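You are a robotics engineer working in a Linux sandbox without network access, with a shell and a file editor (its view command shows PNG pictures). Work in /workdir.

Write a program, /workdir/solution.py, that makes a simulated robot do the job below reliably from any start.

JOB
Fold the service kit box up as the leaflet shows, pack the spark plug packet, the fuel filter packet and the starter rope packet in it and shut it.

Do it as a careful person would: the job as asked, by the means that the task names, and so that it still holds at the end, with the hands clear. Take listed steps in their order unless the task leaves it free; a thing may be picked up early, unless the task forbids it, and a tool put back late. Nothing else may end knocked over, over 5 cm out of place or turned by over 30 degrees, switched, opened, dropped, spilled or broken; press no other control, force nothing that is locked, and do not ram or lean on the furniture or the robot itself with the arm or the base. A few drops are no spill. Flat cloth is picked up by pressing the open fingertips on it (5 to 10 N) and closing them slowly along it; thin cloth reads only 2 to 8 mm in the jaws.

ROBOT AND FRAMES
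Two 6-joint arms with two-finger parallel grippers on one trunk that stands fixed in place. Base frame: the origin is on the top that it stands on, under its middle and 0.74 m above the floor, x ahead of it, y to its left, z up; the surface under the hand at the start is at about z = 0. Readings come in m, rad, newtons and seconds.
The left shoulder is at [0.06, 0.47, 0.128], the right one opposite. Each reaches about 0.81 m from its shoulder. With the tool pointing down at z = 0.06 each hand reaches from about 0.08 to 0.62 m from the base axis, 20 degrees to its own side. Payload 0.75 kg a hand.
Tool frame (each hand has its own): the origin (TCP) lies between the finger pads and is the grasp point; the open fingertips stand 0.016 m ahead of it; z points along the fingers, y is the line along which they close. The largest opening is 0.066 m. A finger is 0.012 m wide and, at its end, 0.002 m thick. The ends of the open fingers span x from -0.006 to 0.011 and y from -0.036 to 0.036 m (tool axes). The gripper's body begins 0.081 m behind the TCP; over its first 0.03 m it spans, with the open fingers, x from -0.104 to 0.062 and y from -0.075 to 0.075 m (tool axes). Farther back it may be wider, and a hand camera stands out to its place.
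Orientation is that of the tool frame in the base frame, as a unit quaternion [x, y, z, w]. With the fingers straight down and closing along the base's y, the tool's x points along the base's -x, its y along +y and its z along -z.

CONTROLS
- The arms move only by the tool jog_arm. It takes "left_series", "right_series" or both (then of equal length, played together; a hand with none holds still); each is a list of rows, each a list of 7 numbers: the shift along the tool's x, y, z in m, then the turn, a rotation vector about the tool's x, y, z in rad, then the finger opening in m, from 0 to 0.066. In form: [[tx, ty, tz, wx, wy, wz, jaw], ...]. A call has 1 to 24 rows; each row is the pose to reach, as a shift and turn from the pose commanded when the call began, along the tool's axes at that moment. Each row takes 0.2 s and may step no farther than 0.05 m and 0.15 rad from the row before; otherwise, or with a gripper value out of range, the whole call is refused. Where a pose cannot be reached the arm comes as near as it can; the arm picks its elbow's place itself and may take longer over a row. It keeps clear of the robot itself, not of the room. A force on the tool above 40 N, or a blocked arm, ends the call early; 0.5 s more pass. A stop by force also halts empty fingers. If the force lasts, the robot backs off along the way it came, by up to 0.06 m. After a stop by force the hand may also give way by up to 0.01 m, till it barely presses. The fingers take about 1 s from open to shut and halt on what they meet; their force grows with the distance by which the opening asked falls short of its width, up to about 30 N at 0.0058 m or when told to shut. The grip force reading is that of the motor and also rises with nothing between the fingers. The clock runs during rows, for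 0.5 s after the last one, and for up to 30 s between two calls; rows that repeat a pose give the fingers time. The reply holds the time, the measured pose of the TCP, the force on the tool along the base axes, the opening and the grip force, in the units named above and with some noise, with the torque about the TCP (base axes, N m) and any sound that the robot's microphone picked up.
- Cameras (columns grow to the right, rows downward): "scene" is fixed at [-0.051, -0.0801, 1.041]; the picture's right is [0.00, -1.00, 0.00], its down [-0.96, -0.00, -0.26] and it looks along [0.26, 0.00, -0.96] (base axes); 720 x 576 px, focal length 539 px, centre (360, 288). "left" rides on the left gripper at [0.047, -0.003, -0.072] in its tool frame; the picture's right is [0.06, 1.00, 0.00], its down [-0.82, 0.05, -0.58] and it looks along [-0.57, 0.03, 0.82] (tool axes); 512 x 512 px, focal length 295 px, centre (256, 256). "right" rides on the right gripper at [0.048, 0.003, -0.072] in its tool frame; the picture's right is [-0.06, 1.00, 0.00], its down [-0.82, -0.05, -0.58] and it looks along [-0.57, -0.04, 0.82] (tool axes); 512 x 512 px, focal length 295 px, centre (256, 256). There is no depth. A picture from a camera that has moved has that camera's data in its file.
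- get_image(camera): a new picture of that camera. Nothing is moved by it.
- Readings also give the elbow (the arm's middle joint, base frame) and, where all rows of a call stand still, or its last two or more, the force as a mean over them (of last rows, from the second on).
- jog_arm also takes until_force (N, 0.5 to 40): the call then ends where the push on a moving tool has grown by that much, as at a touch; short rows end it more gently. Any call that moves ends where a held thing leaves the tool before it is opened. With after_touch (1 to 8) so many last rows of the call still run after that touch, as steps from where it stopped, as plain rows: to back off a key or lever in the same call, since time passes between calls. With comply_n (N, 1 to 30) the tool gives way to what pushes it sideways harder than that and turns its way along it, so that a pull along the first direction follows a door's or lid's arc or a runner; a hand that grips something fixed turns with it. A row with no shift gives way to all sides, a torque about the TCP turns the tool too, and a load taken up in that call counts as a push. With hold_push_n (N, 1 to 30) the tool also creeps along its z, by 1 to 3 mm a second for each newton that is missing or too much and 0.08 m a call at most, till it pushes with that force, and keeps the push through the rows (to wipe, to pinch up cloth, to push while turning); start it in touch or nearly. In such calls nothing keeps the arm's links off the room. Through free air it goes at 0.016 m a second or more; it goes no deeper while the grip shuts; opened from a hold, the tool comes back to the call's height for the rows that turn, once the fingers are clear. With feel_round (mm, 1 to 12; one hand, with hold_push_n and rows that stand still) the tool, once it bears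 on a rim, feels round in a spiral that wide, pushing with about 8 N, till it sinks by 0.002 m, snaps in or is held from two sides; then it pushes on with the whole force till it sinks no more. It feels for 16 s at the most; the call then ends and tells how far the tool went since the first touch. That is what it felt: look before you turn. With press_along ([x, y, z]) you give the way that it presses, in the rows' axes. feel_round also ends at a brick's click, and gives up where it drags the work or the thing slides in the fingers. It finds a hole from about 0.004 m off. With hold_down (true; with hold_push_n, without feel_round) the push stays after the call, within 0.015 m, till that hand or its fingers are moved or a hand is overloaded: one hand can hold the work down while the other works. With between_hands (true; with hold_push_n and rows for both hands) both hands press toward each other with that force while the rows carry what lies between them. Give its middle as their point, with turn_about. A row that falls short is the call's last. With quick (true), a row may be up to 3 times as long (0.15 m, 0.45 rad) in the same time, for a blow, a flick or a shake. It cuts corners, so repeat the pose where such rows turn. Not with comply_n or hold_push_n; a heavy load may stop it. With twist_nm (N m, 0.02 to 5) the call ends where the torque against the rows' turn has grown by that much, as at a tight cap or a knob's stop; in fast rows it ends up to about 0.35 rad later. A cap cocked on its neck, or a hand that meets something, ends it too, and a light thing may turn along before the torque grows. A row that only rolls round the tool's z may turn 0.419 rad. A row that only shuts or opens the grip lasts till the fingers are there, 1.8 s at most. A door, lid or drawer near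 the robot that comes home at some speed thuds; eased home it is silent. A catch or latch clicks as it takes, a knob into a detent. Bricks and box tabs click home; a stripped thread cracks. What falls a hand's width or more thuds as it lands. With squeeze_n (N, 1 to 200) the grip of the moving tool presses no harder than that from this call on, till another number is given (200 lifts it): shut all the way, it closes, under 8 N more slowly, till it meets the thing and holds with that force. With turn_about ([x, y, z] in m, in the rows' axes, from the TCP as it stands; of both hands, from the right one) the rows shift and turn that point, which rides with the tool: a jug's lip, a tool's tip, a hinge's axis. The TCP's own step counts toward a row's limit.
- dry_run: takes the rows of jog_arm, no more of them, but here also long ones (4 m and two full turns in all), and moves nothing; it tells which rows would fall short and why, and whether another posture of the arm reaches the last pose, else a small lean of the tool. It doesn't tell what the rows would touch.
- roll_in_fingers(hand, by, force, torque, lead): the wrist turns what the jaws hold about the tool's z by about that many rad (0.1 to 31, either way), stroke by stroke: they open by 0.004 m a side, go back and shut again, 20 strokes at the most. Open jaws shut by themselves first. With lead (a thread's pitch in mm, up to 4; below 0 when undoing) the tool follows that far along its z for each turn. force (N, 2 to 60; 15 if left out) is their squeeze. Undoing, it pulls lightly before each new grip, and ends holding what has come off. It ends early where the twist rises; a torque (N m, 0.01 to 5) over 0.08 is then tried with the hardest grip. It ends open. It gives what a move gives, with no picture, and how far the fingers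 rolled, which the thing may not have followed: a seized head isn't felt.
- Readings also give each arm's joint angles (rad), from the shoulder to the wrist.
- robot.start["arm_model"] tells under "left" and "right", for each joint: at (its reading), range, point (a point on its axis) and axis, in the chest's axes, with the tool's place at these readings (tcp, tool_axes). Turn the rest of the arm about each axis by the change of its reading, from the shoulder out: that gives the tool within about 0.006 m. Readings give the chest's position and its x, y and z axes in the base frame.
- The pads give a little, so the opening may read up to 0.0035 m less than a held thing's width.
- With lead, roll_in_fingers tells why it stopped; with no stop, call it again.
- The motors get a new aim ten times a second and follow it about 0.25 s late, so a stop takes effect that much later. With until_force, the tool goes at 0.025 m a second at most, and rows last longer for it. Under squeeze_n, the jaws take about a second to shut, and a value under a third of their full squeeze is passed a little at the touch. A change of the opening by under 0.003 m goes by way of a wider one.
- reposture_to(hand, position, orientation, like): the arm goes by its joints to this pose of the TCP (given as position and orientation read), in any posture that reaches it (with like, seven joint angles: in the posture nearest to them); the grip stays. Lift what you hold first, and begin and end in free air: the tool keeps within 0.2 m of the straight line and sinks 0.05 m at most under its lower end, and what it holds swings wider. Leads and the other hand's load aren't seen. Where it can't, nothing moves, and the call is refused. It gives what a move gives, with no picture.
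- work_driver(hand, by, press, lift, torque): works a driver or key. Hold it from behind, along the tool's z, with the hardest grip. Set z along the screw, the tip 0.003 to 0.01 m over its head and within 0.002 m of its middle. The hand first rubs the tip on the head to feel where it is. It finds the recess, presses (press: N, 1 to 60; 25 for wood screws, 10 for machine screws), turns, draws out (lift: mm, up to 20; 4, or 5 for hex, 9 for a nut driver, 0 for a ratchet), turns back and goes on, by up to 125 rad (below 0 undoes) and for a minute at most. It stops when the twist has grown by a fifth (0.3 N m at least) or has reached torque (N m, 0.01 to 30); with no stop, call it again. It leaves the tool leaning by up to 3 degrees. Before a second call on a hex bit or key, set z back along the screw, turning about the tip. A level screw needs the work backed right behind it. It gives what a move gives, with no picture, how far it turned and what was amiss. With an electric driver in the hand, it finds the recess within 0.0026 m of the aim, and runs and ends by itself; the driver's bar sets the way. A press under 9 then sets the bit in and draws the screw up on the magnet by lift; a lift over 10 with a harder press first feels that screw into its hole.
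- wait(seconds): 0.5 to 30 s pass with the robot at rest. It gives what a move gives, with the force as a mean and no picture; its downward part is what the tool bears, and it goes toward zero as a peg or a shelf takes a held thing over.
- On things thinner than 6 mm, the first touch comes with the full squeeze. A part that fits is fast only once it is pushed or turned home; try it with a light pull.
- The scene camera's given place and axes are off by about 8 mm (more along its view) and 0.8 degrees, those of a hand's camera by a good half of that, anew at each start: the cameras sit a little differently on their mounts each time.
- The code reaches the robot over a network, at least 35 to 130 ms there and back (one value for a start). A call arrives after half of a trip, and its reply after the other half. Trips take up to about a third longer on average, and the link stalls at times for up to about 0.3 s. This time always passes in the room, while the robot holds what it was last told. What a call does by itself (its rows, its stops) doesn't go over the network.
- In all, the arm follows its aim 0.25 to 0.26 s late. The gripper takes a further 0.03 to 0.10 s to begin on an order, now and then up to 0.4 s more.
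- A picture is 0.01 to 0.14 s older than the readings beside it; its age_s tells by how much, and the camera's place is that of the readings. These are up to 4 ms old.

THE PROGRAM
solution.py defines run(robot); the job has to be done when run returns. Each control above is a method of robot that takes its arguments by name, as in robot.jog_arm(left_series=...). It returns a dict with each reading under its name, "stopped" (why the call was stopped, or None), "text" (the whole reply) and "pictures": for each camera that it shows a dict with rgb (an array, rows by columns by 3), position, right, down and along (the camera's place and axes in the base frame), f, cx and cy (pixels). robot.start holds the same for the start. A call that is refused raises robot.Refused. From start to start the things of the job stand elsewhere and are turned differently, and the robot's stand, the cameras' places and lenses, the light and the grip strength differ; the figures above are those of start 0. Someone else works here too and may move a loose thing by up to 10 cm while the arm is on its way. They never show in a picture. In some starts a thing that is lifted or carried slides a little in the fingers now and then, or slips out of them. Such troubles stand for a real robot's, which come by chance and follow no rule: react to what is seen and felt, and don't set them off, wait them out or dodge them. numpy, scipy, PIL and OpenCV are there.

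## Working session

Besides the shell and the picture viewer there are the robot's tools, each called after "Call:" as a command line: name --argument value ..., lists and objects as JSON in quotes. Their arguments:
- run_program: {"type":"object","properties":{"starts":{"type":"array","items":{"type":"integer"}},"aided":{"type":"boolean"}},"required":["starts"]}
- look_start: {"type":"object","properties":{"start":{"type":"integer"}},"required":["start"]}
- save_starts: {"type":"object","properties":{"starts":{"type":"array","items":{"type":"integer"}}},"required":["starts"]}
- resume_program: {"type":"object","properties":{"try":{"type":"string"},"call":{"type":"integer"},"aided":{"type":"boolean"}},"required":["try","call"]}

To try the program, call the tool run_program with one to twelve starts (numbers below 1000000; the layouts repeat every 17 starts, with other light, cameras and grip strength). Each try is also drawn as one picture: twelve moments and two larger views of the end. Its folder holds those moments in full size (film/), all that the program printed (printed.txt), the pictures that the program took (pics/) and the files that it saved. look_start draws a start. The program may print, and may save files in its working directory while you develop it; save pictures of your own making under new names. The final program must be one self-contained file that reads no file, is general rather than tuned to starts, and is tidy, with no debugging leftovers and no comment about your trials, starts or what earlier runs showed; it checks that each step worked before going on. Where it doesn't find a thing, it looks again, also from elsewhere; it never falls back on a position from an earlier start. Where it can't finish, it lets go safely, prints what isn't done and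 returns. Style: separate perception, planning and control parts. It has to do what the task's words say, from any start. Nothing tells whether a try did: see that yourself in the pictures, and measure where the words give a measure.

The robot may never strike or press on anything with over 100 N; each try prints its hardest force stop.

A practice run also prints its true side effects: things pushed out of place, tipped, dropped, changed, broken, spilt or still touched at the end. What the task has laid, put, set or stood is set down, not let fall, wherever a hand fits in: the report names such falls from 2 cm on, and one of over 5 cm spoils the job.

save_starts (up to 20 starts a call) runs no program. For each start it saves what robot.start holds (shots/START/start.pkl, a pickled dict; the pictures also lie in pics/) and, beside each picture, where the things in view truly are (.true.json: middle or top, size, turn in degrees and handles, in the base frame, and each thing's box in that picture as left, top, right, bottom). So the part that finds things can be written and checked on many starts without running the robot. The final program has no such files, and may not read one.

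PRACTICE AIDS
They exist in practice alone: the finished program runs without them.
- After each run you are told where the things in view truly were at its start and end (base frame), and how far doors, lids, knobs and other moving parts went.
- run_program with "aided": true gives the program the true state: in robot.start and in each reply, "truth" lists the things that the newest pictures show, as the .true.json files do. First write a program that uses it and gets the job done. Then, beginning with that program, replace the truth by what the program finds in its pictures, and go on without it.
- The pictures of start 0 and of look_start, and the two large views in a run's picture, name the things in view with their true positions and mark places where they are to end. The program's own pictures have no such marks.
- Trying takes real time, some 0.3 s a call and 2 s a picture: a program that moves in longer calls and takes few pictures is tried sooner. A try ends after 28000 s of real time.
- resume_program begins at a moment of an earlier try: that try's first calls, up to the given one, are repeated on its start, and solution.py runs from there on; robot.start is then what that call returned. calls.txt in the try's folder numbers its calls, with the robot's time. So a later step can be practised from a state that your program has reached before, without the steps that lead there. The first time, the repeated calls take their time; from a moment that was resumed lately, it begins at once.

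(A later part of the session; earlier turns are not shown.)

```bash
cd /workdir && sed -n 251,612p src/60_job.py
```

```text
                fingers = self.estimator.fit_fingers(view)
                if not mounted and fingers.share > 0.8:
                    self.estimator.accept(fingers)
                    mounted = True
                fit = self.estimator.fit_carton(view)
                if fit.good and fit.share > 0.7:
                    self.estimator.accept(fit)
                    views.append(view)
                else:
                    self.find_carton()
            if mounted and len(views) >= 4:
                break
        self.park(hand)
        if len(views) < 2:
            raise Trouble("the %s camera does not show the carton" % hand)
        return views


# ======================================================================================
# Control: the job
# ======================================================================================


class Worker(Observer):
    """Does single steps on the carton and the packets."""

    def hover(self, hand, point):
        """Take a hand to a waypoint over the carton, and see that the carton is still there."""
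        before = self.place
        self.go(hand, placed(self.carton, [point])[0])
        self.estimator.loosen(0.002, 0.015, 0.01)
        sure = self.look(hand)
        if not sure:
            self.find_carton()
        if Planner.effort(Planner.moves(before, self.place)) > 0.018:
            raise Moved("the carton has moved")
        if not sure:
            self.go(hand, placed(self.carton, [point])[0])

    def miss(self, hand, point):
        """How far the tool is from a waypoint, along the carton's axes."""
        return transform(inverse(self.carton) @ self.servo.tool(hand), TIP) - transform(point.pose, TIP)

    @contextlib.contextmanager
    def touching(self, hand):
        try:
            yield
        except Trouble:
            self.back_off(hand)
            raise

    # ---- holding the carton down ----

    def press(self, hand, point):
        """Touch down lightly, then press from the height that was felt; gives the waypoint at that height."""
        self.play(hand, [Waypoint(raised(point.pose, 0.007), point.jaw), Waypoint(point.pose, point.jaw),
                         Waypoint(point.pose, point.jaw, -5 * EZ)], 0.006)
        felt = self.miss(hand, point)[2]
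        if abs(felt) > 0.006:
            raise Trouble("the %s hand did not come down on the card" % hand)
        point = point._replace(pose=raised(point.pose, felt))
        self.play(hand, [point._replace(force=-5 * EZ), point], onward=True)
        return point

    def hold(self, hand, T):
        self.hover(hand, Waypoint(raised(T, HOVER), 0.045))
        with self.touching(hand):
            self.play(hand, [Waypoint(raised(T, 0.014), 0.0)], free=True)
            self.press(hand, Waypoint(T, 0.0, bracing(NO_FORCE)))
        self.held = hand, T

    # ---- strokes ----

    def take_stance(self, stance):
        hand = stance.hand
        if stance.hold is None:
            self.let_go()
            self.park(OTHER[hand])
        elif not (self.holding(OTHER[hand]) and np.allclose(self.held[1], stance.hold) and self.servo.arms[OTHER[hand]].exact):
            self.let_go()
            self.park(hand)
            self.hold(OTHER[hand], stance.hold)
        self.hover(hand, stance.stroke.legs["hover"][0])

    def perform(self, step, stance):
        """Play the stroke; what has come of it is then unknown."""
        try:
            with self.touching(stance.hand):
                getattr(self, "_" + step.kind)(stance.hand, stance.stroke.legs)
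            self.estimator.expect_folds({name: angle for name, angle in step.shapes[-1].items() if angle != step.shapes[0][name]}, 0.06)
        finally:
            self.estimator.loosen(0.005, 0.04, 0.03)
            self.unknown = scans_after(step)

    def _lift(self, hand, legs):
        self.play(hand, legs["hover"] + legs["reach"][:1])
        self.play(hand, legs["reach"][1:], 0.003, onward=True)
        self.play(hand, legs["work"], onward=True)
        self.play(hand, legs["leave"], onward=True)

    def _fold(self, hand, legs):
        self.play(hand, legs["reach"])
        self.play(hand, legs["work"], 0.006, onward=True)
        self.play(hand, legs["back"] + legs["leave"], onward=True)

    def _pinch(self, hand, legs):
        self.play(hand, legs["reach"])
        if np.linalg.norm(self.miss(hand, legs["reach"][-1])) > 0.009:
            raise Trouble("the fingers did not get round the card")
        self.servo.grip(hand, 0.0, squeeze_n=12 if self.held else 200)
        self.play(hand, legs["work"])
        self.play(hand, legs["back"], onward=True)
        self.play(hand, legs["leave"], squeeze_n=200)

    def _roll(self, hand, legs):
        self.play(hand, legs["reach"])
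        self.play(hand, legs["work"], 0.004, onward=True)
        self.servo.grip(hand, 0.0)
        here = inverse(self.carton) @ self.servo.tool(hand)
        for _ in range(3):
            self.play(hand, [point._replace(pose=here) for point in legs["tuck"]], onward=True)
            if self.servo.arms[hand].jaw < 0.0105:
                break
            self.play(hand, [Waypoint(here, self.servo.arms[hand].jaw + 0.003)] * 3, onward=True)
            self.servo.grip(hand, 0.0)
        self.play(hand, legs["leave"], onward=True)

    def _latch(self, hand, legs):
        self.play(hand, legs["reach"], 0.008)
        self.play(hand, legs["work"], onward=True)
        self.play(hand, legs["leave"], onward=True)

    def _shut(self, hand, legs):
        self.play(hand, legs["reach"])
        self.play(hand, legs["work"], onward=True)
        self.play(hand, legs["tuck"], 0.005, onward=True)
        if self.miss(hand, legs["tuck"][-1])[2] > 0.0045:
            raise Trouble("the flap has come down on the front wall")
        self.let_go()
        self._press_home(hand, legs)

    def _press_home(self, hand, legs):
        """Press the lid harder and harder till it is level with the rim."""
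        self.play(hand, legs["home"], 0.005, onward=True)
        for push in range(7, 20, 3):
            if self.miss(hand, legs["home"][-1])[2] < 0.001:
                break
            self.play(hand, [legs["home"][-1]._replace(force=-push * EZ)] * 2, onward=True)
        self.play(hand, legs["leave"], onward=True)

    # ---- sliding the carton ----

    def slide(self, goal):
        """Slide the carton to the planner's place number goal, in legs with a look after each."""
        self.let_go()
        for _ in range(16):
            here = self.place
            route = self.planner.route(self.angles, here, goal)
            efforts = np.r_[0, np.cumsum(self.planner.effort(np.diff(route, axis=0)))]
            if efforts[-1] < 0.016:
                return
            room = self.planner.carton_clearance(self.angles, route[efforts < 0.2]).min()
            hand, handle, count = self.planner.slide_grip(self.angles, route[efforts < np.interp(room, [0.01, 0.05], [0.11, 0.22])])
            if hand is None:
                raise Trouble("no hand can slide the carton")
            self.park(OTHER[hand])
            with contextlib.suppress(Moved):
                self.hover(hand, handle.hover)
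                try:
                    with self.touching(hand):
                        self._drag(hand, handle, route[:count] + np.outer(np.linspace(1, 0, count), Planner.moves(here, self.place)))
                finally:
                    if not self.look(hand):
                        self.find_carton()

    def _drag(self, hand, handle, route):
        grip = handle.grip
        if handle.pinch:
            self.play(hand, [grip])
            self.servo.grip(hand, 0.0)
            carried = Waypoint(raised(grip.pose, 0.002), 0.0)
        else:
            carried = self.press(hand, grip)
        try:
            self.servo.move(hand, [placed(T, [carried])[0] for T in table_pose(*route.T)], 0.014, 0.1, onward=True)
        finally:
            self.estimator.place_carton(table_place(self.servo.tool(hand) @ inverse(grip.pose)), 0.008, 0.06)
        self.play(hand, [Waypoint(grip.pose, grip.jaw), handle.hover], 0.012)

    # ---- carrying packets ----

    def carry(self, name, goals, costs):
        """Take a packet to one of the goals (poses), or part of the way there."""
        self.let_go()
        if self.packet(name) is None or self.packet(name).doubt > 0.02:
            self.sight_packet(name)
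        for _ in range(5):
            packet = self.packet(name)
            self.forget(name)
            plan = self.planner.carry(packet, goals, costs, self.obstacles())
            self.put_on_record(name, packet)
            if plan is None:
                raise Trouble("no hand can carry the %s packet" % name)
            hand, grasp, width, goal = plan
            self.park(OTHER[hand])
            self.go(hand, Waypoint(withdrawn(table_pose(*packet.place) @ grasp, 0.07), JAW_OPEN))
            seen = self.note_packets(self.see(hand)).get(name)
            if not seen or seen.doubt > 0.008:
                self.sight_packet(name)
                if np.linalg.norm((self.packet(name).place - packet.place)[:2]) > 0.004:
                    continue
                seen = self.packet(name)
                self.go(hand, Waypoint(withdrawn(table_pose(*packet.place) @ grasp, 0.07), JAW_OPEN))
            turn = wrap(2 * (seen.place[2] - packet.place[2])) / 2
            self.put_on_record(name, seen)
            if np.linalg.norm((seen.place - packet.place)[:2]) < 0.015 and abs(turn) < 12 * DEG and seen.size == packet.size:
                start = raised(table_pose(*seen.place[:2], packet.place[2] + turn), CARD * (name in self.packed))
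                return self._transfer(name, hand, start @ grasp, goal @ grasp, width, packet._replace(place=table_place(goal), doubt=0.01))
        raise Trouble("the %s packet does not lie still" % name)

    def _transfer(self, name, hand, start, goal, width, arrived):
        wide, narrow = (min(width + extra, JAW_OPEN) for extra in (0.02, 0.008))
        heights = [0.07 if gap_between(balls_of(T[None, :3, 3], 0.06), self.obstacles()) < 0 else 0.03 for T in (start, goal)]
        self.forget(name)
        with self.touching(hand):
            self.servo.move(hand, [(withdrawn(start, 0.035), wide), (withdrawn(start, 0.008), wide), (start, wide)], 0.009)
            self.servo.grip(hand, 0.0, squeeze_n=18)
            if abs(self.servo.arms[hand].jaw - width - 0.001) > 0.007:
                raise Trouble("the fingers have missed the %s packet" % name)
            self.servo.carrying = True
            self.servo.move(hand, [(raised(start, heights[0]), 0.0)], 0.012)
            try:
                self.go(hand, Waypoint(raised(goal, heights[1]), 0.0), load=arrived.size[0] / 2 - 0.01)
            except NoWay:
                goal, arrived = start, arrived._replace(doubt=ROUGH)
            self.servo.move(hand, [(raised(goal, 0.012), 0.0)], 0.01)
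            self.servo.move(hand, [(goal, 0.0), (goal, 0.0, -4 * EZ), (goal, 0.0, -4 * EZ)], 0.004, onward=True)
            if self.servo.arms[hand].jaw < width - 0.008:
                raise Trouble("the %s packet has slipped out" % name)
            self.servo.carrying, here = False, self.servo.tool(hand)
            self.servo.move(hand, [(here, narrow)] * 3 + [(raised(here, 0.07), narrow), (raised(here, 0.08), JAW_OPEN)], 0.012, squeeze_n=200)
        self.put_on_record(name, arrived)
        seen = self.note_packets(self.see(hand)).get(name)
        if not seen or seen.doubt > 0.008:
            self.sight_packet(name)


class Job(Worker):
    """Decides from what is seen which step is due, till the box is shut."""

    ASIDE = 0.37        # beyond this y, a packet is out of the way of the folding
    PARKING = table_pose(*np.array(list(itertools.product((0.33, 0.42, 0.5), (0.44, 0.53), np.arange(12) * np.pi / 6))).T)

    def __init__(self, robot):
        super().__init__(robot)
        self.tries, self.shunned, self.done = Counter(), [], False
        self.postures = {}          # for each move, the hands and postures with which it has been tried

    @property
    def latched(self):
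        return self.servo.clicks >= 2

    def work(self):
        self.get_bearings()
        troubles = 0
        while not self.done:
            try:
                self.next_step()
            except Trouble as trouble:
                troubles += 1
                print("Trying again, as %s." % trouble)
                if troubles > 30:
                    raise
                self.let_go()

    def attempt(self, what, limit):
        self.tries[what] += 1
        if self.tries[what] > limit:
            raise Stuck("%s has been tried too often" % what[1])

    def next_step(self):
        if self.unknown:
            return self.measure()
        moves = [] if self.packed else next_moves(self.angles, self.tries, self.latched)
        astray = [name for name in PACKETS if name not in self.packed and (self.packet(name) is None or self.packet(name).place[1] < self.ASIDE)]
        unpacked = [name for name in PACKETS if name not in self.packed or not in_carton(self.packed[name])]
        if lid_slope(self.angles) < 4 * DEG:
            self.done = True
        elif moves and astray:
            name = min(astray, key=lambda name: self.tries["aside", name])
            self.attempt(("aside", name), 8)
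            self.carry(name, self.PARKING, 0.5 * np.linalg.norm(self.PARKING[:, :2, 3] - [0.33, 0.44], axis=1))
        elif moves:
            self.fold(moves)
        elif unpacked:
            self.attempt(("pack", unpacked[0]), 8)
            self.estimator.loosen(0.002, 0.015)
            self.find_carton()
            goals, costs = slots(unpacked[0])
            self.carry(unpacked[0], self.carton @ goals, costs)
        else:
            self.fold([(shut_step, "lid")])

    def fold(self, moves):
        """Make the move that goes best from here, or slide the carton to where some do."""
        options = [(Choices(maker(self.angles, name), self.postures.get((maker, name), ())), (maker, name)) for maker, name in moves]
        arrived = self.shunned and Planner.effort(Planner.moves(self.shunned[-1], self.place)) < 0.03
        stances = [self.planner.stance(choices, self.carton, self.held) for choices, _ in options]
        stance, (choices, move) = max(zip(stances, options), key=lambda pair: pair[0].score + 0.3 * (pair[1][1][0] is fold_step))
        if stance.score > (0.2 if arrived else 0.4):
            self.postures.setdefault(move, []).append((stance.hand, stance.posture))
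            self.take_stance(stance)
            self.attempt(move, 14 if move[0] is lift_step else 7)
            self.shunned = self.shunned[-1:]
            self.perform(choices.step, stance)
            return
        self.attempt(("slide", "sliding the carton"), 24)
        self.let_go()
        for enough in (0.4, 0.2):
            goal = self.planner.best_place(self.angles, self.place, self.agenda(options), self.shunned + [self.place], enough)
            if goal is not None:
                self.shunned.append(self.planner.places[goal])
                return self.slide(goal)
        self.shunned.append(self.place)
        raise Trouble("no place suits the next step")

    def agenda(self, options):
        """The groups of tasks that are due, as far ahead as is worth planning for."""
        angles, tries, latched = self.angles, Counter(self.tries), self.latched
        for _ in range(3):
            tasks = [[choices] + ([Choices(fold_step(choices.step.shapes[-1], name))] if maker is lift_step else [])
                     for choices, (maker, name) in options]
            yield tasks
            before, kind = angles, options[0][0].step.kind
            for task in tasks:
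                angles = {**angles, **{name: angle for name, angle in task[-1].step.shapes[-1].items() if angle != before[name]}}
            if kind == "shut":
                return
            latched = latched or kind in ("roll", "latch")
            options = [(Choices(maker(angles, name)), (maker, name)) for maker, name in next_moves(angles, tries, latched) or [(shut_step, "lid")]]

    def clear_away(self):
        with contextlib.suppress(Trouble):
            self.let_go()
        for hand in HANDS + HANDS:
            with contextlib.suppress(Trouble):
                self.park(hand)

    def undone(self):
        folding = not self.packed and next_moves(self.angles, self.tries, self.latched)
        return ", ".join(["folding the box up"] * bool(folding) + ["packing the %s packet" % name for name in PACKETS if name not in self.packed]
                         + ["shutting the box"] * (not self.done))


def run(robot):
    job = Job(robot)
    try:
        job.work()
    except (Trouble, Stuck) as trouble:
        print("Giving up, as %s." % trouble)
    job.clear_away()
    print("Not done: %s." % job.undone() if job.undone() else "The box is folded, packed and shut.")
```

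```bash
cd /workdir && cat src/20_perception.py
```

```text
# ======================================================================================
# Perception: the carton, and with it the errors of the arms and cameras
# ======================================================================================


class View:
    """One picture with its camera's data as given, and the maps drawn from it."""

    DIRECTIONS = 8

    def __init__(self, camera, picture, joints=None, tool=None):
        self.camera, self.joints, self.tool = camera, joints, tool
        axes = np.column_stack([picture["right"], picture["down"], picture["along"]])
        self.given = pose(picture["position"], Rotation.from_matrix(axes).as_matrix())
        self.f, self.centre = picture["f"], np.array([picture["cx"], picture["cy"]]) - 0.5
        self.rgb = np.ascontiguousarray(picture["rgb"])
        self.size = np.array(self.rgb.shape[1::-1])
        r, g, b = self.logarithms(1.5)
        brightness, tint = self.rgb.max(2), np.maximum(np.abs(r - b), 1.6 * np.abs(r - g))
        self.robot = grown(opened((brightness < 72) & (tint < 0.33) | (brightness < 120) & (tint < 0.21), 2), 3)
        # wood, paper and robot are alike in this mix of colours, in any light; card stands out
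        yellowness = 2 * g - r - b
        self.card = (yellowness > np.percentile(yellowness, 25) + 0.06) & (r - g > 0.03) & ~self.robot

    def logarithms(self, blur):
        return np.moveaxis(np.log(cv2.GaussianBlur(np.float32(self.rgb), (0, 0), blur) + 10), 2, 0)

    def edge_distances(self):
        """For each direction, the distance from each pixel to the nearest edge on card that runs across that direction."""
        r, g, b = self.logarithms(0.7)
        dx, dy = (cv2.Sobel(np.dstack([(r + g) / 2, 2 * (g - b), 0 * b]), -1, *order, scale=125) for order in ((1, 0), (0, 1)))
        edges = (cv2.Canny(np.int16(dx), np.int16(dy), 28, 55, L2gradient=True) > 0) & grown(self.card, 3)
        doubled = np.arctan2(2 * (dx * dy).sum(2), (dx * dx - dy * dy).sum(2))
        return np.array([cv2.distanceTransform(np.uint8(~(edges & (np.cos(doubled - 2 * np.pi * k / self.DIRECTIONS) > 0.72))), cv2.DIST_L2, 3)
                         for k in range(self.DIRECTIONS)], np.float16)

    def project(self, eye, points):
        """Pixels of points seen from the camera pose eye; points behind it land far outside."""
        p = (points - eye[:3, 3]) @ eye[:3, :3]
        return np.where(p[..., 2:] > 0.01, self.f * p[..., :2] / np.maximum(p[..., 2:], 0.01) + self.centre, -1e4)

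    def on_plane(self, eye, pixels, z):
        rays = lifted((np.asarray(pixels, float) - self.centre) / self.f, 1.0) @ eye[:3, :3].T
        return eye[:3, 3] + rays * (z - eye[2, 3]) / np.minimum(rays[..., 2:], -1e-3)

    def shows(self, pixels, border=3):
        return ((pixels > border) & (pixels < self.size - 1 - border)).all(-1)

    def cells(self, pixels):
        """Rows and columns of pixels, and which of them are in the picture and not on the robot."""
        columns, rows = np.moveaxis(np.clip(pixels + 0.5, 0, self.size - 1).astype(int), -1, 0)
        return rows, columns, self.shows(pixels) & ~self.robot[rows, columns]

    def votes(self, mask, pixels):
        """1 for pixels in the mask, -1 for others, and 0 for those that cannot be seen."""
        rows, columns, clear = self.cells(pixels)
        return (2.0 * mask[rows, columns] - 1) * clear

    def edge_votes(self, pixels, normals, within):
        """Like votes, for lying within so many pixels of an edge that runs across normals."""
        rows, columns, clear = self.cells(pixels)
        directions = np.round(np.arctan2(normals[..., 1], normals[..., 0]) * self.DIRECTIONS / np.pi).astype(int) % self.DIRECTIONS
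        return (1 - 1.6 * np.minimum(np.float32(self.edge_distances[directions, rows, columns]) / within, 1) ** 2) * clear

    def pose_jacobian(self, eye, points):
        """Change of each pixel with a small shift and turn of the camera along its own axes."""
        x, y, z = ((points - eye[:3, 3]) @ eye[:3, :3]).T
        x, y, o = x / z, y / z, np.zeros_like(z)
        return self.f * np.stack([np.stack([-1 / z, o, x / z, x * y, -1 - x * x, y], -1),
                                  np.stack([o, -1 / z, y / z, 1 + y * y, -x * y, -x], -1)], 1)

    def find_steps(self, pixels, normals, reach):
        """Distance along each normal to the likeliest step in colour, and how clear that step is."""
        offsets = np.arange(-reach - 1.5, reach + 1.6, 0.5)
        lines = (pixels[:, None] + offsets[:, None] * normals[:, None])[:, :, None] + np.outer([-2, 0, 2], [-1, 1]) * normals[:, None, None, ::-1]
        lines = np.float32(lines).reshape(len(pixels), -1, 2)
        colours = cv2.remap(np.float32(self.rgb), lines[..., 0], lines[..., 1], cv2.INTER_LINEAR, borderMode=cv2.BORDER_REPLICATE)
        values = colours.reshape(len(pixels), -1, 3, 3).mean(2) @ np.array([[0.25, 0.25, 0], [0.5, 0.5, -1.2]]).T
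        steps = np.linalg.norm(values[:, 2:] - values[:, :-2], axis=-1) / (values[..., 0].mean(1, keepdims=True) + 10)
        before, here, after, offsets = steps[:, :-2], steps[:, 1:-1], steps[:, 2:], offsets[2:-2]
        appeal = np.where((here >= before) & (here > after), np.minimum(here, 0.25), 0) * np.exp(-2 * (offsets / reach) ** 2)
        best = np.arange(len(pixels)), appeal.argmax(1)
        curve = np.minimum(before[best] - 2 * here[best] + after[best], -1e-6)
        return offsets[best[1]] + 0.25 * np.clip((before[best] - after[best]) / curve, -1, 1), here[best] * (appeal[best] > 0)


def grown(mask, pixels):
    return cv2.dilate(np.uint8(mask), np.ones((2 * pixels + 1,) * 2)) > 0


def opened(mask, pixels):
    return cv2.morphologyEx(np.uint8(mask), cv2.MORPH_OPEN, np.ones((2 * pixels + 1,) * 2)) > 0


def nudge(step):
    return pose(step[:3], rotation(step[3:]))


def pose_step(A, B):
    D = inverse(A) @ B
    return np.r_[D[:3, 3], rotation_vector(D[:3, :3])]


Edges = namedtuple("Edges", "points panels pixels normals weights")


def projected(view, eye, points, tangents, panels):
    """Edge points as they lie in the picture; points that crowd together in it weigh less."""
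    pixels = view.project(eye, points)
    along = view.project(eye, points + Shape.SPACING * tangents) - pixels
    return Edges(points, panels, pixels, unit(along[..., ::-1] * [1, -1]), np.minimum(np.linalg.norm(along, axis=-1) / 4, 1))


def chosen(edges, which):
    return Edges(*(column[which] for column in edges))


def _blank_lines(spacing):
    """Points on both borders of each cut edge and each crease: position, tangent, panel's number, and the side of the crease."""
    rows = []
    for number, (name, panel) in enumerate(PANELS.items()):
        lines = [(panel.cut, z, 0) for z in (0.0, CARD) if panel.cut]
        if panel.parent:
            axis = HINGE_AXES[name][:2]
            span = (panel.outline - panel.hinge[:2])[(panel.outline - panel.hinge[:2]) @ panel.outward[:2] < 0.002] @ axis
            lines += [([panel.hinge[:2] + np.outer([span.min(), span.max()], axis)], CARD / 2, side) for side in (1, -1)]
        for segments, z, side in lines:
            points, tangents = along_segments(segments, spacing)
            rows.append(np.column_stack([lifted(points, z), lifted(tangents, 0.0), np.tile([number, side], (len(points), 1))]))
    rows = np.vstack(rows)
    return rows[:, :3], rows[:, 3:6], rows[:, 6].astype(int), rows[:, 7]


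def _blank_map():
    """The number of the panel at each square millimetre of the flat blank."""
    grid = (np.stack(np.meshgrid(np.arange(600), np.arange(600), indexing="ij"), -1) - 299.5) / 1000
    numbers = np.full((600, 600), -1, np.int8)
    for number, panel in enumerate(PANELS.values()):
        numbers[inside_outline(panel.outline, grid)] = number
    return numbers


class Shape:
    """The carton at given fold angles, as a camera would see it."""

    SPACING = 0.004
    POINTS, TANGENTS, OWNERS, CREASE_SIDES = _blank_lines(SPACING)
    OUTWARD = np.array([panel.outward for panel in PANELS.values()])[OWNERS]
    MAP = _blank_map()
    GROUND = lifted(np.stack(np.meshgrid(np.arange(-0.18, 0.181, 0.012), np.arange(-0.2, 0.301, 0.012)), -1).reshape(-1, 2), 0.0)

    def __init__(self, angles):
        self.folds, self.poses = np.array([angles[name] for name in PANELS]), np.array(list(panel_poses(angles).values()))

    def hides(self, eye, points):
        """Which points have a panel between them and the camera."""
        local = (np.vstack([eye[:3, 3], points]) - self.poses[:, None, :3, 3]) @ self.poses[:, :3, :3] - CARD / 2 * EZ
        panels, crossing = np.nonzero(local[:, :1, 2] * local[:, 1:, 2] < 0)
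        a, b = local[panels, 0], local[panels, crossing + 1]
        x, y = np.clip((a + (b - a) * a[:, 2:] / (a[:, 2:] - b[:, 2:]))[:, :2] * 1000 + 300, 0, 599).astype(int).T
        return np.bincount(crossing[self.MAP[x, y] == panels], minlength=len(points)) > 0

    def edges(self, view, eye, names=PANELS):
        """The cut edges and bent creases of the named panels that the camera sees."""
        half = self.folds[self.OWNERS] / 2
        keep = np.array([name in names for name in PANELS])[self.OWNERS] & ((self.CREASE_SIDES == 0) | (np.abs(half) > 12 * DEG))
        half, sides, poses = half[keep, None], self.CREASE_SIDES[keep, None], self.poses[self.OWNERS[keep]]
        corner = CARD / 2 / np.where(sides * half > 0, np.maximum(np.cos(half), 0.5), 1)
        flat = self.POINTS[keep] + sides * corner * (self.OUTWARD[keep] * np.sin(half) + EZ * np.cos(half))
        points, tangents = (np.einsum("nij,nj->ni", poses[:, :3, :3], vectors) for vectors in (flat, self.TANGENTS[keep]))
        edges = projected(view, eye, points + poses[:, :3, 3], tangents, self.OWNERS[keep])
        edges = chosen(edges, view.cells(edges.pixels)[2])
        return chosen(edges, ~self.hides(eye, edges.points))

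    @classmethod
    def support(cls, view, eye, folds, name):
        """For each row of fold angles, how much of a panel's cut edges lies on edges in the picture."""
        own = np.flatnonzero((cls.OWNERS == NUMBERS[name]) & (cls.CREASE_SIDES == 0))[::3]
        T = panel_pose(dict(zip(PANELS, folds.T)), name)
        points, tangents = (vectors[own] @ np.swapaxes(T[:, :3, :3], 1, 2) for vectors in (cls.POINTS, cls.TANGENTS))
        edges = projected(view, eye, points + T[:, None, :3, 3], tangents, None)
        return (np.maximum(view.edge_votes(edges.pixels, edges.normals, 4), -0.1) * edges.weights).sum(1)

    def probes(self, eye):
        """Points that must show card (sign 1), and points of the table round about that must not (sign -1)."""
        faces = np.vstack([transform(T, lifted(FACE_POINTS[name], CARD / 2)) for T, name in zip(self.poses, PANELS)])
        ground = self.GROUND[~self.hides(eye, self.GROUND)]
        ground = ground[cdist(ground[:, :2], faces[::3, :2]).min(1) < 0.05]
        return np.vstack([faces, ground]), np.r_[np.ones(len(faces)), -np.ones(len(ground))]

    def levers(self, edges):
        """How each edge point moves with each fold angle."""
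        axes = np.array([T[:3, :3] @ HINGE_AXES[name] for T, name in zip(self.poses, PANELS)])
        hinges = np.array([transform(T, panel.hinge) for T, panel in zip(self.poses, PANELS.values())])
        return np.cross(axes, edges.points[:, None] - hinges) * CARRIES.T[edges.panels, :, None]


def scan_folds(sightings, angles, scans):
    """The folds that lay the edges of some panels best on those in the pictures, and whether they stand out from all others.
    sightings are views with the cameras' poses in the carton's frame; scans gives each panel's range, parents first.
    A beam search that ignores what is hidden is followed by a closer look at its best finds, and at tucked-in lids, whose cut edges are all hidden."""
    def votes_for(folds):
        shape, votes = Shape(dict(zip(PANELS, folds))), np.zeros(len(PANELS))
        for view, eye in sightings:
            edges = shape.edges(view, eye, moving)
            votes += np.bincount(edges.panels, view.edge_votes(edges.pixels, edges.normals, 3) * edges.weights, len(PANELS))
        return votes.sum()

    beam, scores, moving = np.array([[angles[name] for name in PANELS]]), np.zeros(1), set().union(*map(family, scans))
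    for name, (low, high) in scans.items():
        grid = np.arange(low, high, {"back wall": 1, "lid": 1, "wall top": 14}.get(name, 1.5) * DEG)
        beam, scores = np.repeat(beam, len(grid), 0), np.repeat(scores, len(grid))
        beam[:, NUMBERS[name]] = np.resize(grid, len(beam))
        own = family(name).difference(*(family(other) for other in scans if other in family(name) - {name}))
        for (view, eye), part in itertools.product(sightings, own):
            scores += np.concatenate([Shape.support(view, eye, folds, part) for folds in np.array_split(beam, 1 + len(beam) // 2000)])
        beam, scores = (column[np.argsort(-scores)[:500]] for column in (beam, scores))
    guesses = [tucked(wall * DEG, slope * DEG) for wall in (86, 88, 90) for slope in np.arange(-4, 21, 1.5)]
    guesses = [guess for guess in guesses if all(name in scans and fold < scans[name][1] for name, fold in guess.items())]
    beam = np.vstack([[{**angles, **guess}[name] for name in PANELS] for guess in guesses] + [beam])
    corners = np.concatenate([panel_pose(dict(zip(PANELS, beam.T)), name) @ lifted(lifted(PANELS[name].outline, 0.0), 1.0).T for name in scans], -1)
    finds = list(range(len(guesses) + 1))
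    for k in range(len(beam)):
        if len(finds) < 60 + len(guesses) and np.abs(corners[finds] - corners[k]).max((1, 2)).min() > 0.0025:
            finds.append(k)
    votes = np.array([votes_for(beam[k]) for k in finds])
    best = finds[votes.argmax()]
    rival = np.where(np.linalg.norm(corners[finds] - corners[best], axis=1).max(1) > 0.01, votes, 0).max()
    return {name: beam[best, NUMBERS[name]] for name in scans}, 0.9 * votes.max() > rival + 10


def _finger_edges():
    """Outline of the open fingertips in the tool frame, running so that the picture's normals point away from them."""
    lines = [((8.5, 33, 15.5), (-1.5, 33, 15.5)), ((-2, 33, 13), (-6.8, 33, -14)), ((13.2, 43.6, -8.3), (8.7, 35, 14.3))]
    return along_segments([np.array(line[::-s]) * [1e-3, s * 1e-3, 1e-3] for s in (-1, 1) for line in lines], 0.001)


class Fit(namedtuple("Fit", "state covariance matched share")):
    """A proposed estimate, and the number and share of edge points that bear it out."""

    @property
    def good(self):
        return self.matched > 35 and self.share > 0.5


class Estimator:
    """Kalman filter over the arms' joint offsets, the cameras' mounting errors, and the carton's place and fold angles."""

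    OFFSETS = {"left": slice(0, 6), "right": slice(12, 18)}
    MOUNT = {"left": slice(6, 12), "right": slice(18, 24), "scene": slice(24, 30)}
    CARTON, FOLDS = slice(30, 33), slice(33, 33 + len(PANELS))
    PICTURE_NOISE = np.r_[[0.0006] * 3, [0.0025] * 3] ** 2
    FINGER_EDGES = _finger_edges()

    def __init__(self):
        arm = [0.015, 0.012, 0.012, 0.04, 0.04, 0.04, 0.004, 0.004, 0.006, 0.007, 0.007, 0.007]
        self.covariance = np.diag(np.array(arm + arm + [0.008, 0.008, 0.016, 0.012, 0.012, 0.012, 1, 1, 1] + [0.001] * len(PANELS)) ** 2)
        self.state = np.zeros(len(self.covariance))

    @property
    def carton(self):
        return table_pose(*self.state[self.CARTON])

    @property
    def angles(self):
        return self._angles(self.state)

    def _angles(self, state):
        return dict(zip(PANELS, state[self.FOLDS]))

    def doubt(self, name):
        """Standard deviation of a fold."""
        parts = [self.FOLDS.start + NUMBERS[part] for part in folded(name, 0)]
        return np.sqrt(self.covariance[np.ix_(parts, parts)].sum())

    def offsets(self, hand):
        return self.state[self.OFFSETS[hand]]

    def corrected(self, hand, joints, read_pose, state=None):
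        """True pose of something on the hand whose pose is read as read_pose."""
        offsets = (self.state if state is None else state)[self.OFFSETS[hand]]
        return forward(hand, joints + offsets) @ inverse(forward(hand, joints)) @ read_pose

    def eye(self, view, state=None):
        """True pose of the view's camera in the base frame."""
        state = self.state if state is None else state
        eye = view.given @ nudge(state[self.MOUNT[view.camera]])
        return eye if view.camera == "scene" else self.corrected(view.camera, view.joints, eye, state)

    def carton_eye(self, view, state):
        return inverse(table_pose(*state[self.CARTON])) @ self.eye(view, state)

    # ---- what is known without looking ----

    def _assume(self, indices, values, spreads):
        self.state[indices] = values
        self.covariance[indices, :] = self.covariance[:, indices] = 0
        self.covariance[indices, indices] = np.square(spreads)

    def place_carton(self, place, shift, turn):
        """Take a new guess at the carton's place, that uncertain and unrelated to all else."""
        self._assume(np.r_[self.CARTON], place, [shift, shift, turn])

    def expect_folds(self, angles, spread):
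        for name, angle in angles.items():
            self._assume(self.FOLDS.start + NUMBERS[name], angle, spread)

    def loosen(self, shift, turn, fold=0.0):
        """The carton may have moved by about so much; a crease that has been bent may have, too."""
        folds = fold * np.where(np.abs(self.state[self.FOLDS]) > 2 * DEG, 1, 0.3) * (np.arange(len(PANELS)) > 0)
        self.covariance[30:, 30:] += np.diag(np.r_[shift, shift, turn, folds] ** 2)

    # ---- what the pictures tell ----

    def _eye_jacobian(self, predict, view, state):
        eye, H = predict(view, state), np.zeros((6, len(state)))
        for k in np.r_[self.OFFSETS.get(view.camera, slice(0, 0)), self.MOUNT[view.camera], self.CARTON]:
            H[:, k] = pose_step(eye, predict(view, state + 1e-5 * (np.arange(len(state)) == k))) / 1e-5
        return H

    def _aligned(self, view, predict, points, telling, score):
        """The state that best lays a model on the picture, by a narrowing random search over what is uncertain of the camera's pose.
        score rates many tries at the pixels of points, given their blur; telling are those that the search is laid out for."""
        eye, draw, size = predict(view, self.state), np.random.default_rng(0), len(self.state)
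        root = np.linalg.cholesky(self.covariance + 1e-12 * np.eye(size))
        eye_moves = self._eye_jacobian(predict, view, self.state) @ root
        ways = np.linalg.svd((view.pose_jacobian(eye, telling) @ eye_moves).reshape(-1, size), full_matrices=False)[2][:6]
        moves, pixels = view.pose_jacobian(eye, points) @ eye_moves @ ways.T, view.project(eye, points)
        best, scatter = np.zeros(6), np.eye(6) * 2.0
        for _ in range(8):
            tries = np.vstack([best, draw.multivariate_normal(best, scatter, 400)])
            shifts = np.einsum("nij,kj->kni", moves, tries, optimize=True)
            blur = np.sqrt(np.median(shifts.var(0).sum(-1)))
            elite = tries[np.argsort((tries ** 2).sum(1) - score(pixels + shifts, blur))[:30]]
            best, scatter = elite[0], np.cov(elite.T) + 0.05 * scatter
            if blur < 2:
                break
        return self.state + root @ ways.T @ best

    def _refined(self, view, state, predict, edges_of):
        """Iterated Kalman update from the distances between the model's edges and the picture's, which has a small error
        of its own in the camera's pose."""
        n, jacobian = len(state), self._eye_jacobian(predict, view, state)
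        x, mean, prior = np.r_[state, np.zeros(6)], np.r_[self.state, np.zeros(6)], np.diag(np.r_[np.zeros(n), 1 / self.PICTURE_NOISE])
        prior[:n, :n] = np.linalg.inv(self.covariance)
        for reach in (6, 4, 3, 3, 2.5, 2.5):
            eye = predict(view, x[:n]) @ nudge(x[n:])
            edges, levers = edges_of(eye, x[:n])
            if not len(edges.points):
                return Fit(self.state, self.covariance, 0, 0)
            misses, clearness = view.find_steps(edges.pixels, edges.normals, reach)
            own = np.einsum("ni,nij->nj", edges.normals, view.pose_jacobian(eye, edges.points))
            J = np.hstack([own @ jacobian, own])
            J[:, self.FOLDS] = -np.einsum("nj,nkj->nk", own[:, :3], levers @ eye[:3, :3])
            found = edges.weights * np.clip(clearness / 0.05 - 0.8, 0, 1)
            weights = 0.15 * found / (max(0.6, reach / 3) ** 2 + misses ** 2)
            information = prior + J.T @ (J * weights[:, None])
            x = x + np.linalg.solve(information, prior @ (mean - x) + J.T @ (weights * misses))
        matched = found @ (np.abs(misses) < 1)
        return Fit(x[:n], np.linalg.inv(information)[:n, :n], matched, matched / (edges.weights.sum() + 1))

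    def fit_fingers(self, view):
        """What the outline of the open fingertips tells of a hand camera's mounting."""
        def predict(view, state):
            return inverse(view.tool) @ view.given @ nudge(state[self.MOUNT[view.camera]])

        def edges_of(eye, state):
            edges = projected(view, eye, *self.FINGER_EDGES, np.zeros(len(self.FINGER_EDGES[0])))
            return edges, np.zeros((len(edges.points), len(PANELS), 3))

        def score(pixels, blur):
            outside, inside = (light[view.cells(pixels + side * np.clip(blur / 2, 2.5, 9) * edges.normals)[:2]] for side in (1, -1))
            return np.clip((outside - inside) / 0.35, -1, 1).sum(-1)

        edges, light = edges_of(predict(view, self.state), None)[0], np.minimum(view.logarithms(1.0)[0], np.log(130))
        return self._refined(view, self._aligned(view, predict, edges.points, edges.points, score), predict, edges_of)

    def fit_carton(self, view, unknown=()):
        """What the view would make of the estimate, going by all panels but the unknown ones and those that hang on them."""
        def edges_of(eye, state):
            shape = Shape(self._angles(state))
            edges = shape.edges(view, eye, set(PANELS).difference(*map(family, unknown)))
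            return edges, shape.levers(edges)

        def score(pixels, blur):
            return (view.edge_votes(pixels[:, :len(steady.points)], steady.normals, max(2.0, 0.3 * blur)) @ steady.weights
                    + 0.5 * view.votes(view.card, pixels[:, len(steady.points):]) @ signs)

        eye = self.carton_eye(view, self.state)
        steady, (probes, signs) = edges_of(eye, self.state)[0], Shape(self.angles).probes(eye)
        inside = view.shows(view.project(eye, probes), -40)
        steady = chosen(steady, slice(None, None, 1 + len(steady.points) // 250))
        probes, signs = (column[inside][::1 + inside.sum() // 350] for column in (probes, signs))
        state = self.state if len(steady.points) < 12 else self._aligned(
            view, self.carton_eye, np.vstack([steady.points, probes]), steady.points, score)
        return self._refined(view, state, self.carton_eye, edges_of)

    def confirm(self, views, names):
        """Take over what the views tell, if two or more of them bear out the estimate and fix the folds of these panels."""
        trial, good = copy.deepcopy(self), 0
        for view in views:
            fit = trial.fit_carton(view)
            if fit.good:
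                trial.accept(fit)
                good += 1
        sure = good >= 2 and all(trial.doubt(name) < 2 * DEG for name in names if name != "wall top")
        if sure:
            self.accept(trial)
        return sure

    def sensitivity(self, view, tool, name):
        """By how many pixels, all told, a panel's edges would move with its fold, were the view's camera riding on the pose tool."""
        eye, shape = inverse(self.carton) @ tool @ inverse(view.tool) @ view.given, Shape(self.angles)
        edges = shape.edges(view, eye, {name})
        moves = np.einsum("nij,nj->ni", view.pose_jacobian(eye, edges.points)[..., :3], shape.levers(edges)[:, NUMBERS[name]] @ eye[:3, :3])
        return np.sqrt(edges.weights @ (moves * edges.normals).sum(1) ** 2)

    def accept(self, fit):
        self.state, self.covariance = fit.state, (fit.covariance + fit.covariance.T) / 2
```

```bash
cd /workdir && cat dev/d.py dev/sm.py dev/an.py dev/fs.py dev/ed.py; ls runs | tail -30; df -h . | tail -1
```

```text
# dev wrapper round Job: logs against the truth, saves views and snapshots
import sys,pickle,os,time,glob,traceback
import core
from core import *
np.set_printoptions(precision=0,suppress=True,linewidth=250)
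SHORT=lambda k:''.join(w[0] for w in k.split()).upper() if ' ' in k else k
class Proxy:
    def __init__(s,r,n=0):
        s._r=r; s.start=r.start; s.Refused=r.Refused; s.n=n; s.t=0; s.truth={}; s.log=open('log.pkl','ab'); s.take(r.start)
    def take(s,r):
        s.t=r.get('t',s.t)
        for t in r.get('truth') or []: s.truth[t['name'].replace('service kit box ','').replace('lid wing','wing').replace('lid flap','flap')]=dict(t,n=s.n)
    def __getattr__(s,name):
        def f(**k):
            s.n+=1
            try: r=getattr(s._r,name)(**k)
            except s.Refused as e: print('   [%d] REFUSED'%s.n,name,str(e)[:150]); raise
            s.take(r)
            for key in r:
                if not key.startswith(('left_','right_','chest','stopped')) and 'joints allow' not in key and 'stops so far' not in key and key not in('text','t','truth','pictures','taken'): print('   [%d]'%s.n,key[:150],str(r[key])[:100])
            if r['stopped'] and 'force' not in r['stopped']: print('   [%d] STOP'%s.n,r['stopped'][8:60])
            pickle.dump((s.n,name,k,{a:b for a,b in r.items() if a not in('pictures','text')}),s.log); s.log.flush()
            return r
        return f
class D(Job):
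    def __init__(s,robot,snap=None):
        st=pickle.load(open('/workdir/runs/%s/snap%d.pkl'%snap,'rb')) if snap else None
        s.r=Proxy(robot,st['n'] if st else 0)
        if st: s.r.start=dict(s.r.start,pictures={})
        Job.__init__(s,s.r); s.resumed=bool(st); s.seen={}; s.shown=[]
        if st:
            s.estimator.__dict__.update(st['E']); s.room.__dict__.update(st['room']); s.r.truth=st['truth']; s.servo.clicks=st['clicks']
            for h in HANDS: s.servo.arms[h].__dict__.update(st['arms'][h])
            s.__dict__.update(st['job']); s.views={c:View(c,*a) for c,a in st['views'].items()}
    def pack(s,v):
        g=v.given; return dict(rgb=v.rgb,position=g[:3,3],right=g[:3,0],down=g[:3,1],along=g[:3,2],f=v.f,cx=v.centre[0]+.5,cy=v.centre[1]+.5),v.joints,v.tool
    def snap(s):
        pickle.dump(dict(n=s.r.n,E=s.estimator.__dict__,room=s.room.__dict__,truth=s.r.truth,clicks=s.servo.clicks,arms={h:s.servo.arms[h].__dict__ for h in HANDS},
            job={k:v for k,v in s.__dict__.items() if k not in('r','estimator','room','servo','planner','views','resumed')},views={c:s.pack(s.views[c]) for c in HANDS}),open('snap%d.pkl'%s.r.n,'wb'))
    def say(s,*a): print('%d t%d c%d'%(s.r.n,s.r.t,time.process_time()),*a,flush=True)
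    def get_bearings(s):
        if s.resumed: return
        Job.get_bearings(s); T=s.r.truth; e=lambda p,k:(np.array(p[:2])-T[k]['centre'][:2])*1e3 if k in T and p is not None else None
        s.say('BEARINGS box',s.place*[1e3,1e3,1/DEG],s.err(),'leaf',e(s.room.leaflet,'box leaflet'),*[(k[:4],(p.place[:2]*1e3).round().tolist(),str(e(p.place,k+' packet'))) for k,p in s.room.packets.items()],'tips',*[p*1e3 for p in s.room.trinkets])
    def err(s):
        b=s.r.truth.get('service kit box'); return b and 'e%s'%(Planner.moves(np.array([*b['centre'][:2],b['yaw']*DEG]),s.place)*[1e3,1e3,1/DEG])+(' tilt%d'%b['tilt'] if b['tilt']>2 else '')
    def folds(s):
        T=s.r.truth; out=[]
        for k,a in s.angles.items():
            t=T.get(k,{}).get('now'); a=a/DEG
            if (abs(a)>2.5 or abs(t or 0)>2.5) and (k in s.shown or abs(a-s.seen.get(k,0))>3.5 or t is not None and abs(t-a)>6 and T[k]['n']==s.r.n): s.seen[k]=a; out.append('%s%.0f'%(SHORT(k),a)+('' if t is None or abs(t-a)<2.5 else '(%s%.0f)'%('' if T[k]['n']==s.r.n else '~',t)))
        return ' '.join(out)
    def see(s,cam):
        v=Job.see(s,cam); cv2.imwrite('c%03d_%s.jpg'%(s.r.n,cam),v.rgb[:,:,::-1],[1,95]); p=s.pack(v); p[0].pop('rgb')
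        pickle.dump(dict(p=p,cam=cam,E=s.estimator.__dict__,truth=s.r.truth,scans=s.unknown),open('w%03d.pkl'%s.r.n,'wb')); return v
    def look(s,cam):
        f=Job.look(s,cam)
        if not f: s.say('   look failed',cam)
        return f
    def measure(s):
        n=s.r.n; s.shown=list(s.unknown)
        try: Job.measure(s)
        finally: s.say(getattr(s,'last',''),'(%d)'%((s.r.n-n)//2),'->',s.folds(),s.err())
    def next_step(s):
        if not s.unknown:
            s.snap()
            if s.until and s.until(s): raise SystemExit
        Job.next_step(s)
    def perform(s,step,st):
        s.last='%s %s @%d %s %.2f/%.2f'%(step.kind.upper(),SHORT(step.panel),s.r.n,st.hand[0],st.score,st.stroke.cost); Job.perform(s,step,st)
    until=None
    def slide(s,goal):
        s.say('SLIDE',s.place*[1e3,1e3,1/DEG],'->',s.planner.places[goal]*[1e3,1e3,1/DEG]); Job.slide(s,goal)
    def _drag(s,hand,handle,route):
        Job._drag(s,hand,handle,route); s.say('   drag',hand[0],'pinch'*handle.pinch,s.place*[1e3,1e3,1/DEG])
    def _transfer(s,name,hand,start,goal,width,arrived):
        n=s.r.n; Job._transfer(s,name,hand,start,goal,width,arrived); p=s.packed.get(name) or s.room.packets.get(name); t=s.r.truth.get(name+' packet')
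        s.say('CARRY',name,'@%d'%n,hand[0],'lean%.0f'%(np.arccos(-start[2,2])/DEG),start[:2,3]*1e3,'->','in'*(name in s.packed),p.place*[1e3,1e3,1/DEG],t and (s.packet(name).place[:2]-t['centre'][:2])*1e3)
    def sight_packet(s,name):
        s.say('   sight',name); Job.sight_packet(s,name)
    def find_carton(s,*a):
        n=s.r.n; Job.find_carton(s,*a)
        if s.r.n>n+1: s.say('   found carton',s.err())
def which(robot,snaps):
    for run,n in snaps:
        st=pickle.load(open('/workdir/runs/%s/snap%d.pkl'%(run,n),'rb'))
        if all(np.abs(st['arms'][h]['read_pose'][:3,3]-robot.start[h+'_position']).max()<.002 for h in HANDS): return run,n
    raise ValueError('no such snapshot')
def go(robot,snap=None,cls=D,until=None):
    if isinstance(snap,list): snap=which(robot,snap)
    cls.until=staticmethod(until) if until else None
    core.Job=lambda r:cls(r,snap)
    with open('say.txt','w',buffering=1) as f, contextlib.redirect_stdout(f):
        try: core.run(robot)
        except SystemExit: pass
        except Exception: print(traceback.format_exc()[-1500:])
    print(open('say.txt').read().splitlines()[-1][:100])
# sm.py run_prefix [all]: condensed logs
import sys,glob,re
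for d in sorted(glob.glob('/workdir/runs/%s*'%sys.argv[1])):
    try: L=open(d+'/say.txt').read().splitlines()
    except OSError: continue
    out=[]
    for l in L:
        m=re.match(r'(\d+) t(\d+) c(\d+) (.*)',l)
        if not m:
            l=l.strip().replace('Trying again, as ','!').replace('the force on the tool passed its limit at ','').replace('the arm stopped in ','')
            if 'left the t' not in l and 'held th' not in l: out.append('{%s}'%l[:110]); 
            continue
        n,t,c,l=m.groups(); w=l.split()
        if w[0]=='BEARINGS' or w[0] in('drag','sight'): out.append({'B':'','d':'d','s':'s'}[w[0][0]]); continue
        if w[0]=='SLIDE': out.append('SLIDE@%s'%n); continue
        if w[0]=='CARRY': out.append('C%s%s'%(w[1][:2],'in'*(' in ' in l))); continue
        k=re.match(r'(\w+) (\w+) @(\d+) (\w) ([\d.]+)/[\d.]+ \((\d+)\) -> (.*?) ?e\[',l)
        if k:
            kind,p,a,h,sc,v,f=k.groups()
            keep=[x for x in f.split() if re.match(r'[A-Za-z]+',x).group()==p or p in('IW','lid') and re.match('FW|WT|BW|flap',x) or '(' in x and '~' not in x and not re.match('[LR]FE',x)]
            out.append('%s@%s%s%s:%s'%(kind.lower()[:4],a,h,'/%s'%v*(int(v)>3),','.join(keep) or p+'0'))
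        else: out.append('<%s %s>'%(n,l.strip()[:40]))
    print(d[14:],'t%s c%s:'%(t,c),re.sub(' +',' ',' '.join(out)))
# an.py run a b [hands]: fingertips and forces in the box frame, with the true folds
from lg import *
import glob
np.set_printoptions(precision=0,suppress=True,linewidth=250)
SHORT=lambda k:''.join(w[0] for w in k.split()).upper() if ' ' in k else k
nm=lambda t:t['name'].replace('service kit box ','').replace('lid wing','wing').replace('lid flap','flap')
def est(run,n):
    ws=sorted(glob.glob('/workdir/runs/%s/w*.pkl'%run)); ws=[w for w in ws if int(w[-7:-4])<=n] or ws[:1]
    E=Estimator(); E.__dict__.update(pickle.load(open(ws[-1],'rb'))['E']); return E
def report(run,a,b,hands=None):
    last={}; prev={}
    for n,name,k,r in logs(run):
        T={nm(t):t for t in r.get('truth') or []}; ch=[]
        for key,t in T.items():
            if 'now' in t and abs(t['now']-last.get(key,0))>1.5: ch.append('%s%.0f'%(SHORT(key),t['now'])); last[key]=t['now']
        if 'service kit box' in T: box=T['service kit box']
        if not(a<=n<=b) or 'left_position' not in r: continue
        E=est(run,n); C=E.carton; out=[]
        for h in HANDS:
            if (hands and h[0] not in hands) or (not hands and h+'_series' not in k): continue
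            P=pose(r[h+'_position'],Rotation.from_quat(r[h+'_orientation']).as_matrix()); q=np.delete(r[h+'_joint angles'],2)
            L=inverse(C)@E.corrected(h,q,P); w=r[h+'_grip_width']
            tips=[transform(L,fingertip(s,w))*1e3 for s in ((1,-1) if w>.004 else (0,))]
            out.append('%s%d %s F%s'%(h[0],len(k.get(h+'_series',[])),''.join(map(str,tips)),-C[:3,:3].T@r[h+'_contact_force']))
        mv=(inverse(C)@table_pose(*box['centre'][:2],box['yaw']*DEG)); mv=table_place(mv)*[1e3,1e3,1/DEG]
        print(n,' | '.join(out),'box%s'%mv,('tilt%d'%box['tilt'])*(box['tilt']>1),' '.join(ch),(r['stopped'] or '')[8:40],r.get('heard') or '')
if __name__=='__main__': report(sys.argv[1],int(sys.argv[2]),int(sys.argv[3]),*sys.argv[4:])
# fs.py run... : every force stop with posture and predicted friction
from an import *
np.set_printoptions(precision=1)
for run in sys.argv[1:]:
    prev=None; seen=0
    for n,name,k,r in logs(run):
        if r.get('stopped') and 'force' in r['stopped'] and seen<5:
            seen+=1; h='left' if 'left hand' in r['stopped'] else 'right'; q=np.delete(r[h+'_joint angles'],2); E=est(run,n); C=E.carton[:3,:3]
            row=int(re.search(r'row (\d+)',r['stopped']).group(1)); rows=np.array(k[h+'_series']); R=Rotation.from_quat(prev[h+'_orientation']).as_matrix()
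            ax,pt=joint_axes(h,q); Jv=np.cross(ax,transform(forward(h,q),TIP)-pt); K=np.linalg.inv(Jv.T@np.diag(1/JOINT_STIFFNESS)@Jv)
            print(run,n,h,'row',row,'/',len(rows),'bend %.0f'%((q[2]-ELBOW_SET)/DEG),'K',np.diag(C.T@K@C)/1e3,'moved',C.T@(np.array(r[h+'_position'])-prev[h+'_position'])*1e3,'cmd',C.T@R@rows[row-1,:3]*1e3,
              'fric',[np.round(C.T@friction_force(h,q,np.array([0,a,b,0,0,0]))).tolist() for a,b in((1,-1),(1,1))], r['stopped'][50:110])
        if 'left_position' in r: prev=r
G,P,T,S,L,V,J=('/workdir/src/%s.py'%n for n in ('10_geometry','20_perception','25_things','30_strokes','40_planner','50_servo','60_job'))
def sub(path, old, new, count=1):
    s=open(path).read(); assert s.count(old)>=1, (path, old[:70]); open(path,'w').write(s.replace(old,new,count))
def between(path, a, b, new):
    s=open(path).read(); i=s.index(a); j=s.index(b,i+1); open(path,'w').write(s[:i]+new+s[j:])
062_start4
063_start4
064_start4
065_start0
065_start4
065_start6
066_start6
067_start6
068_start0
069_start4
070_start6
071_start6
072_start6
073_start6
074_start6
075_start6
076_start0
076_start1
076_start2
076_start3
076_start4
076_start7
077_start0
077_start1
077_start10
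077_start2
077_start3
077_start4
077_start7
077_start8
/dev/vda        252G  4.9G   77G   6% /
```

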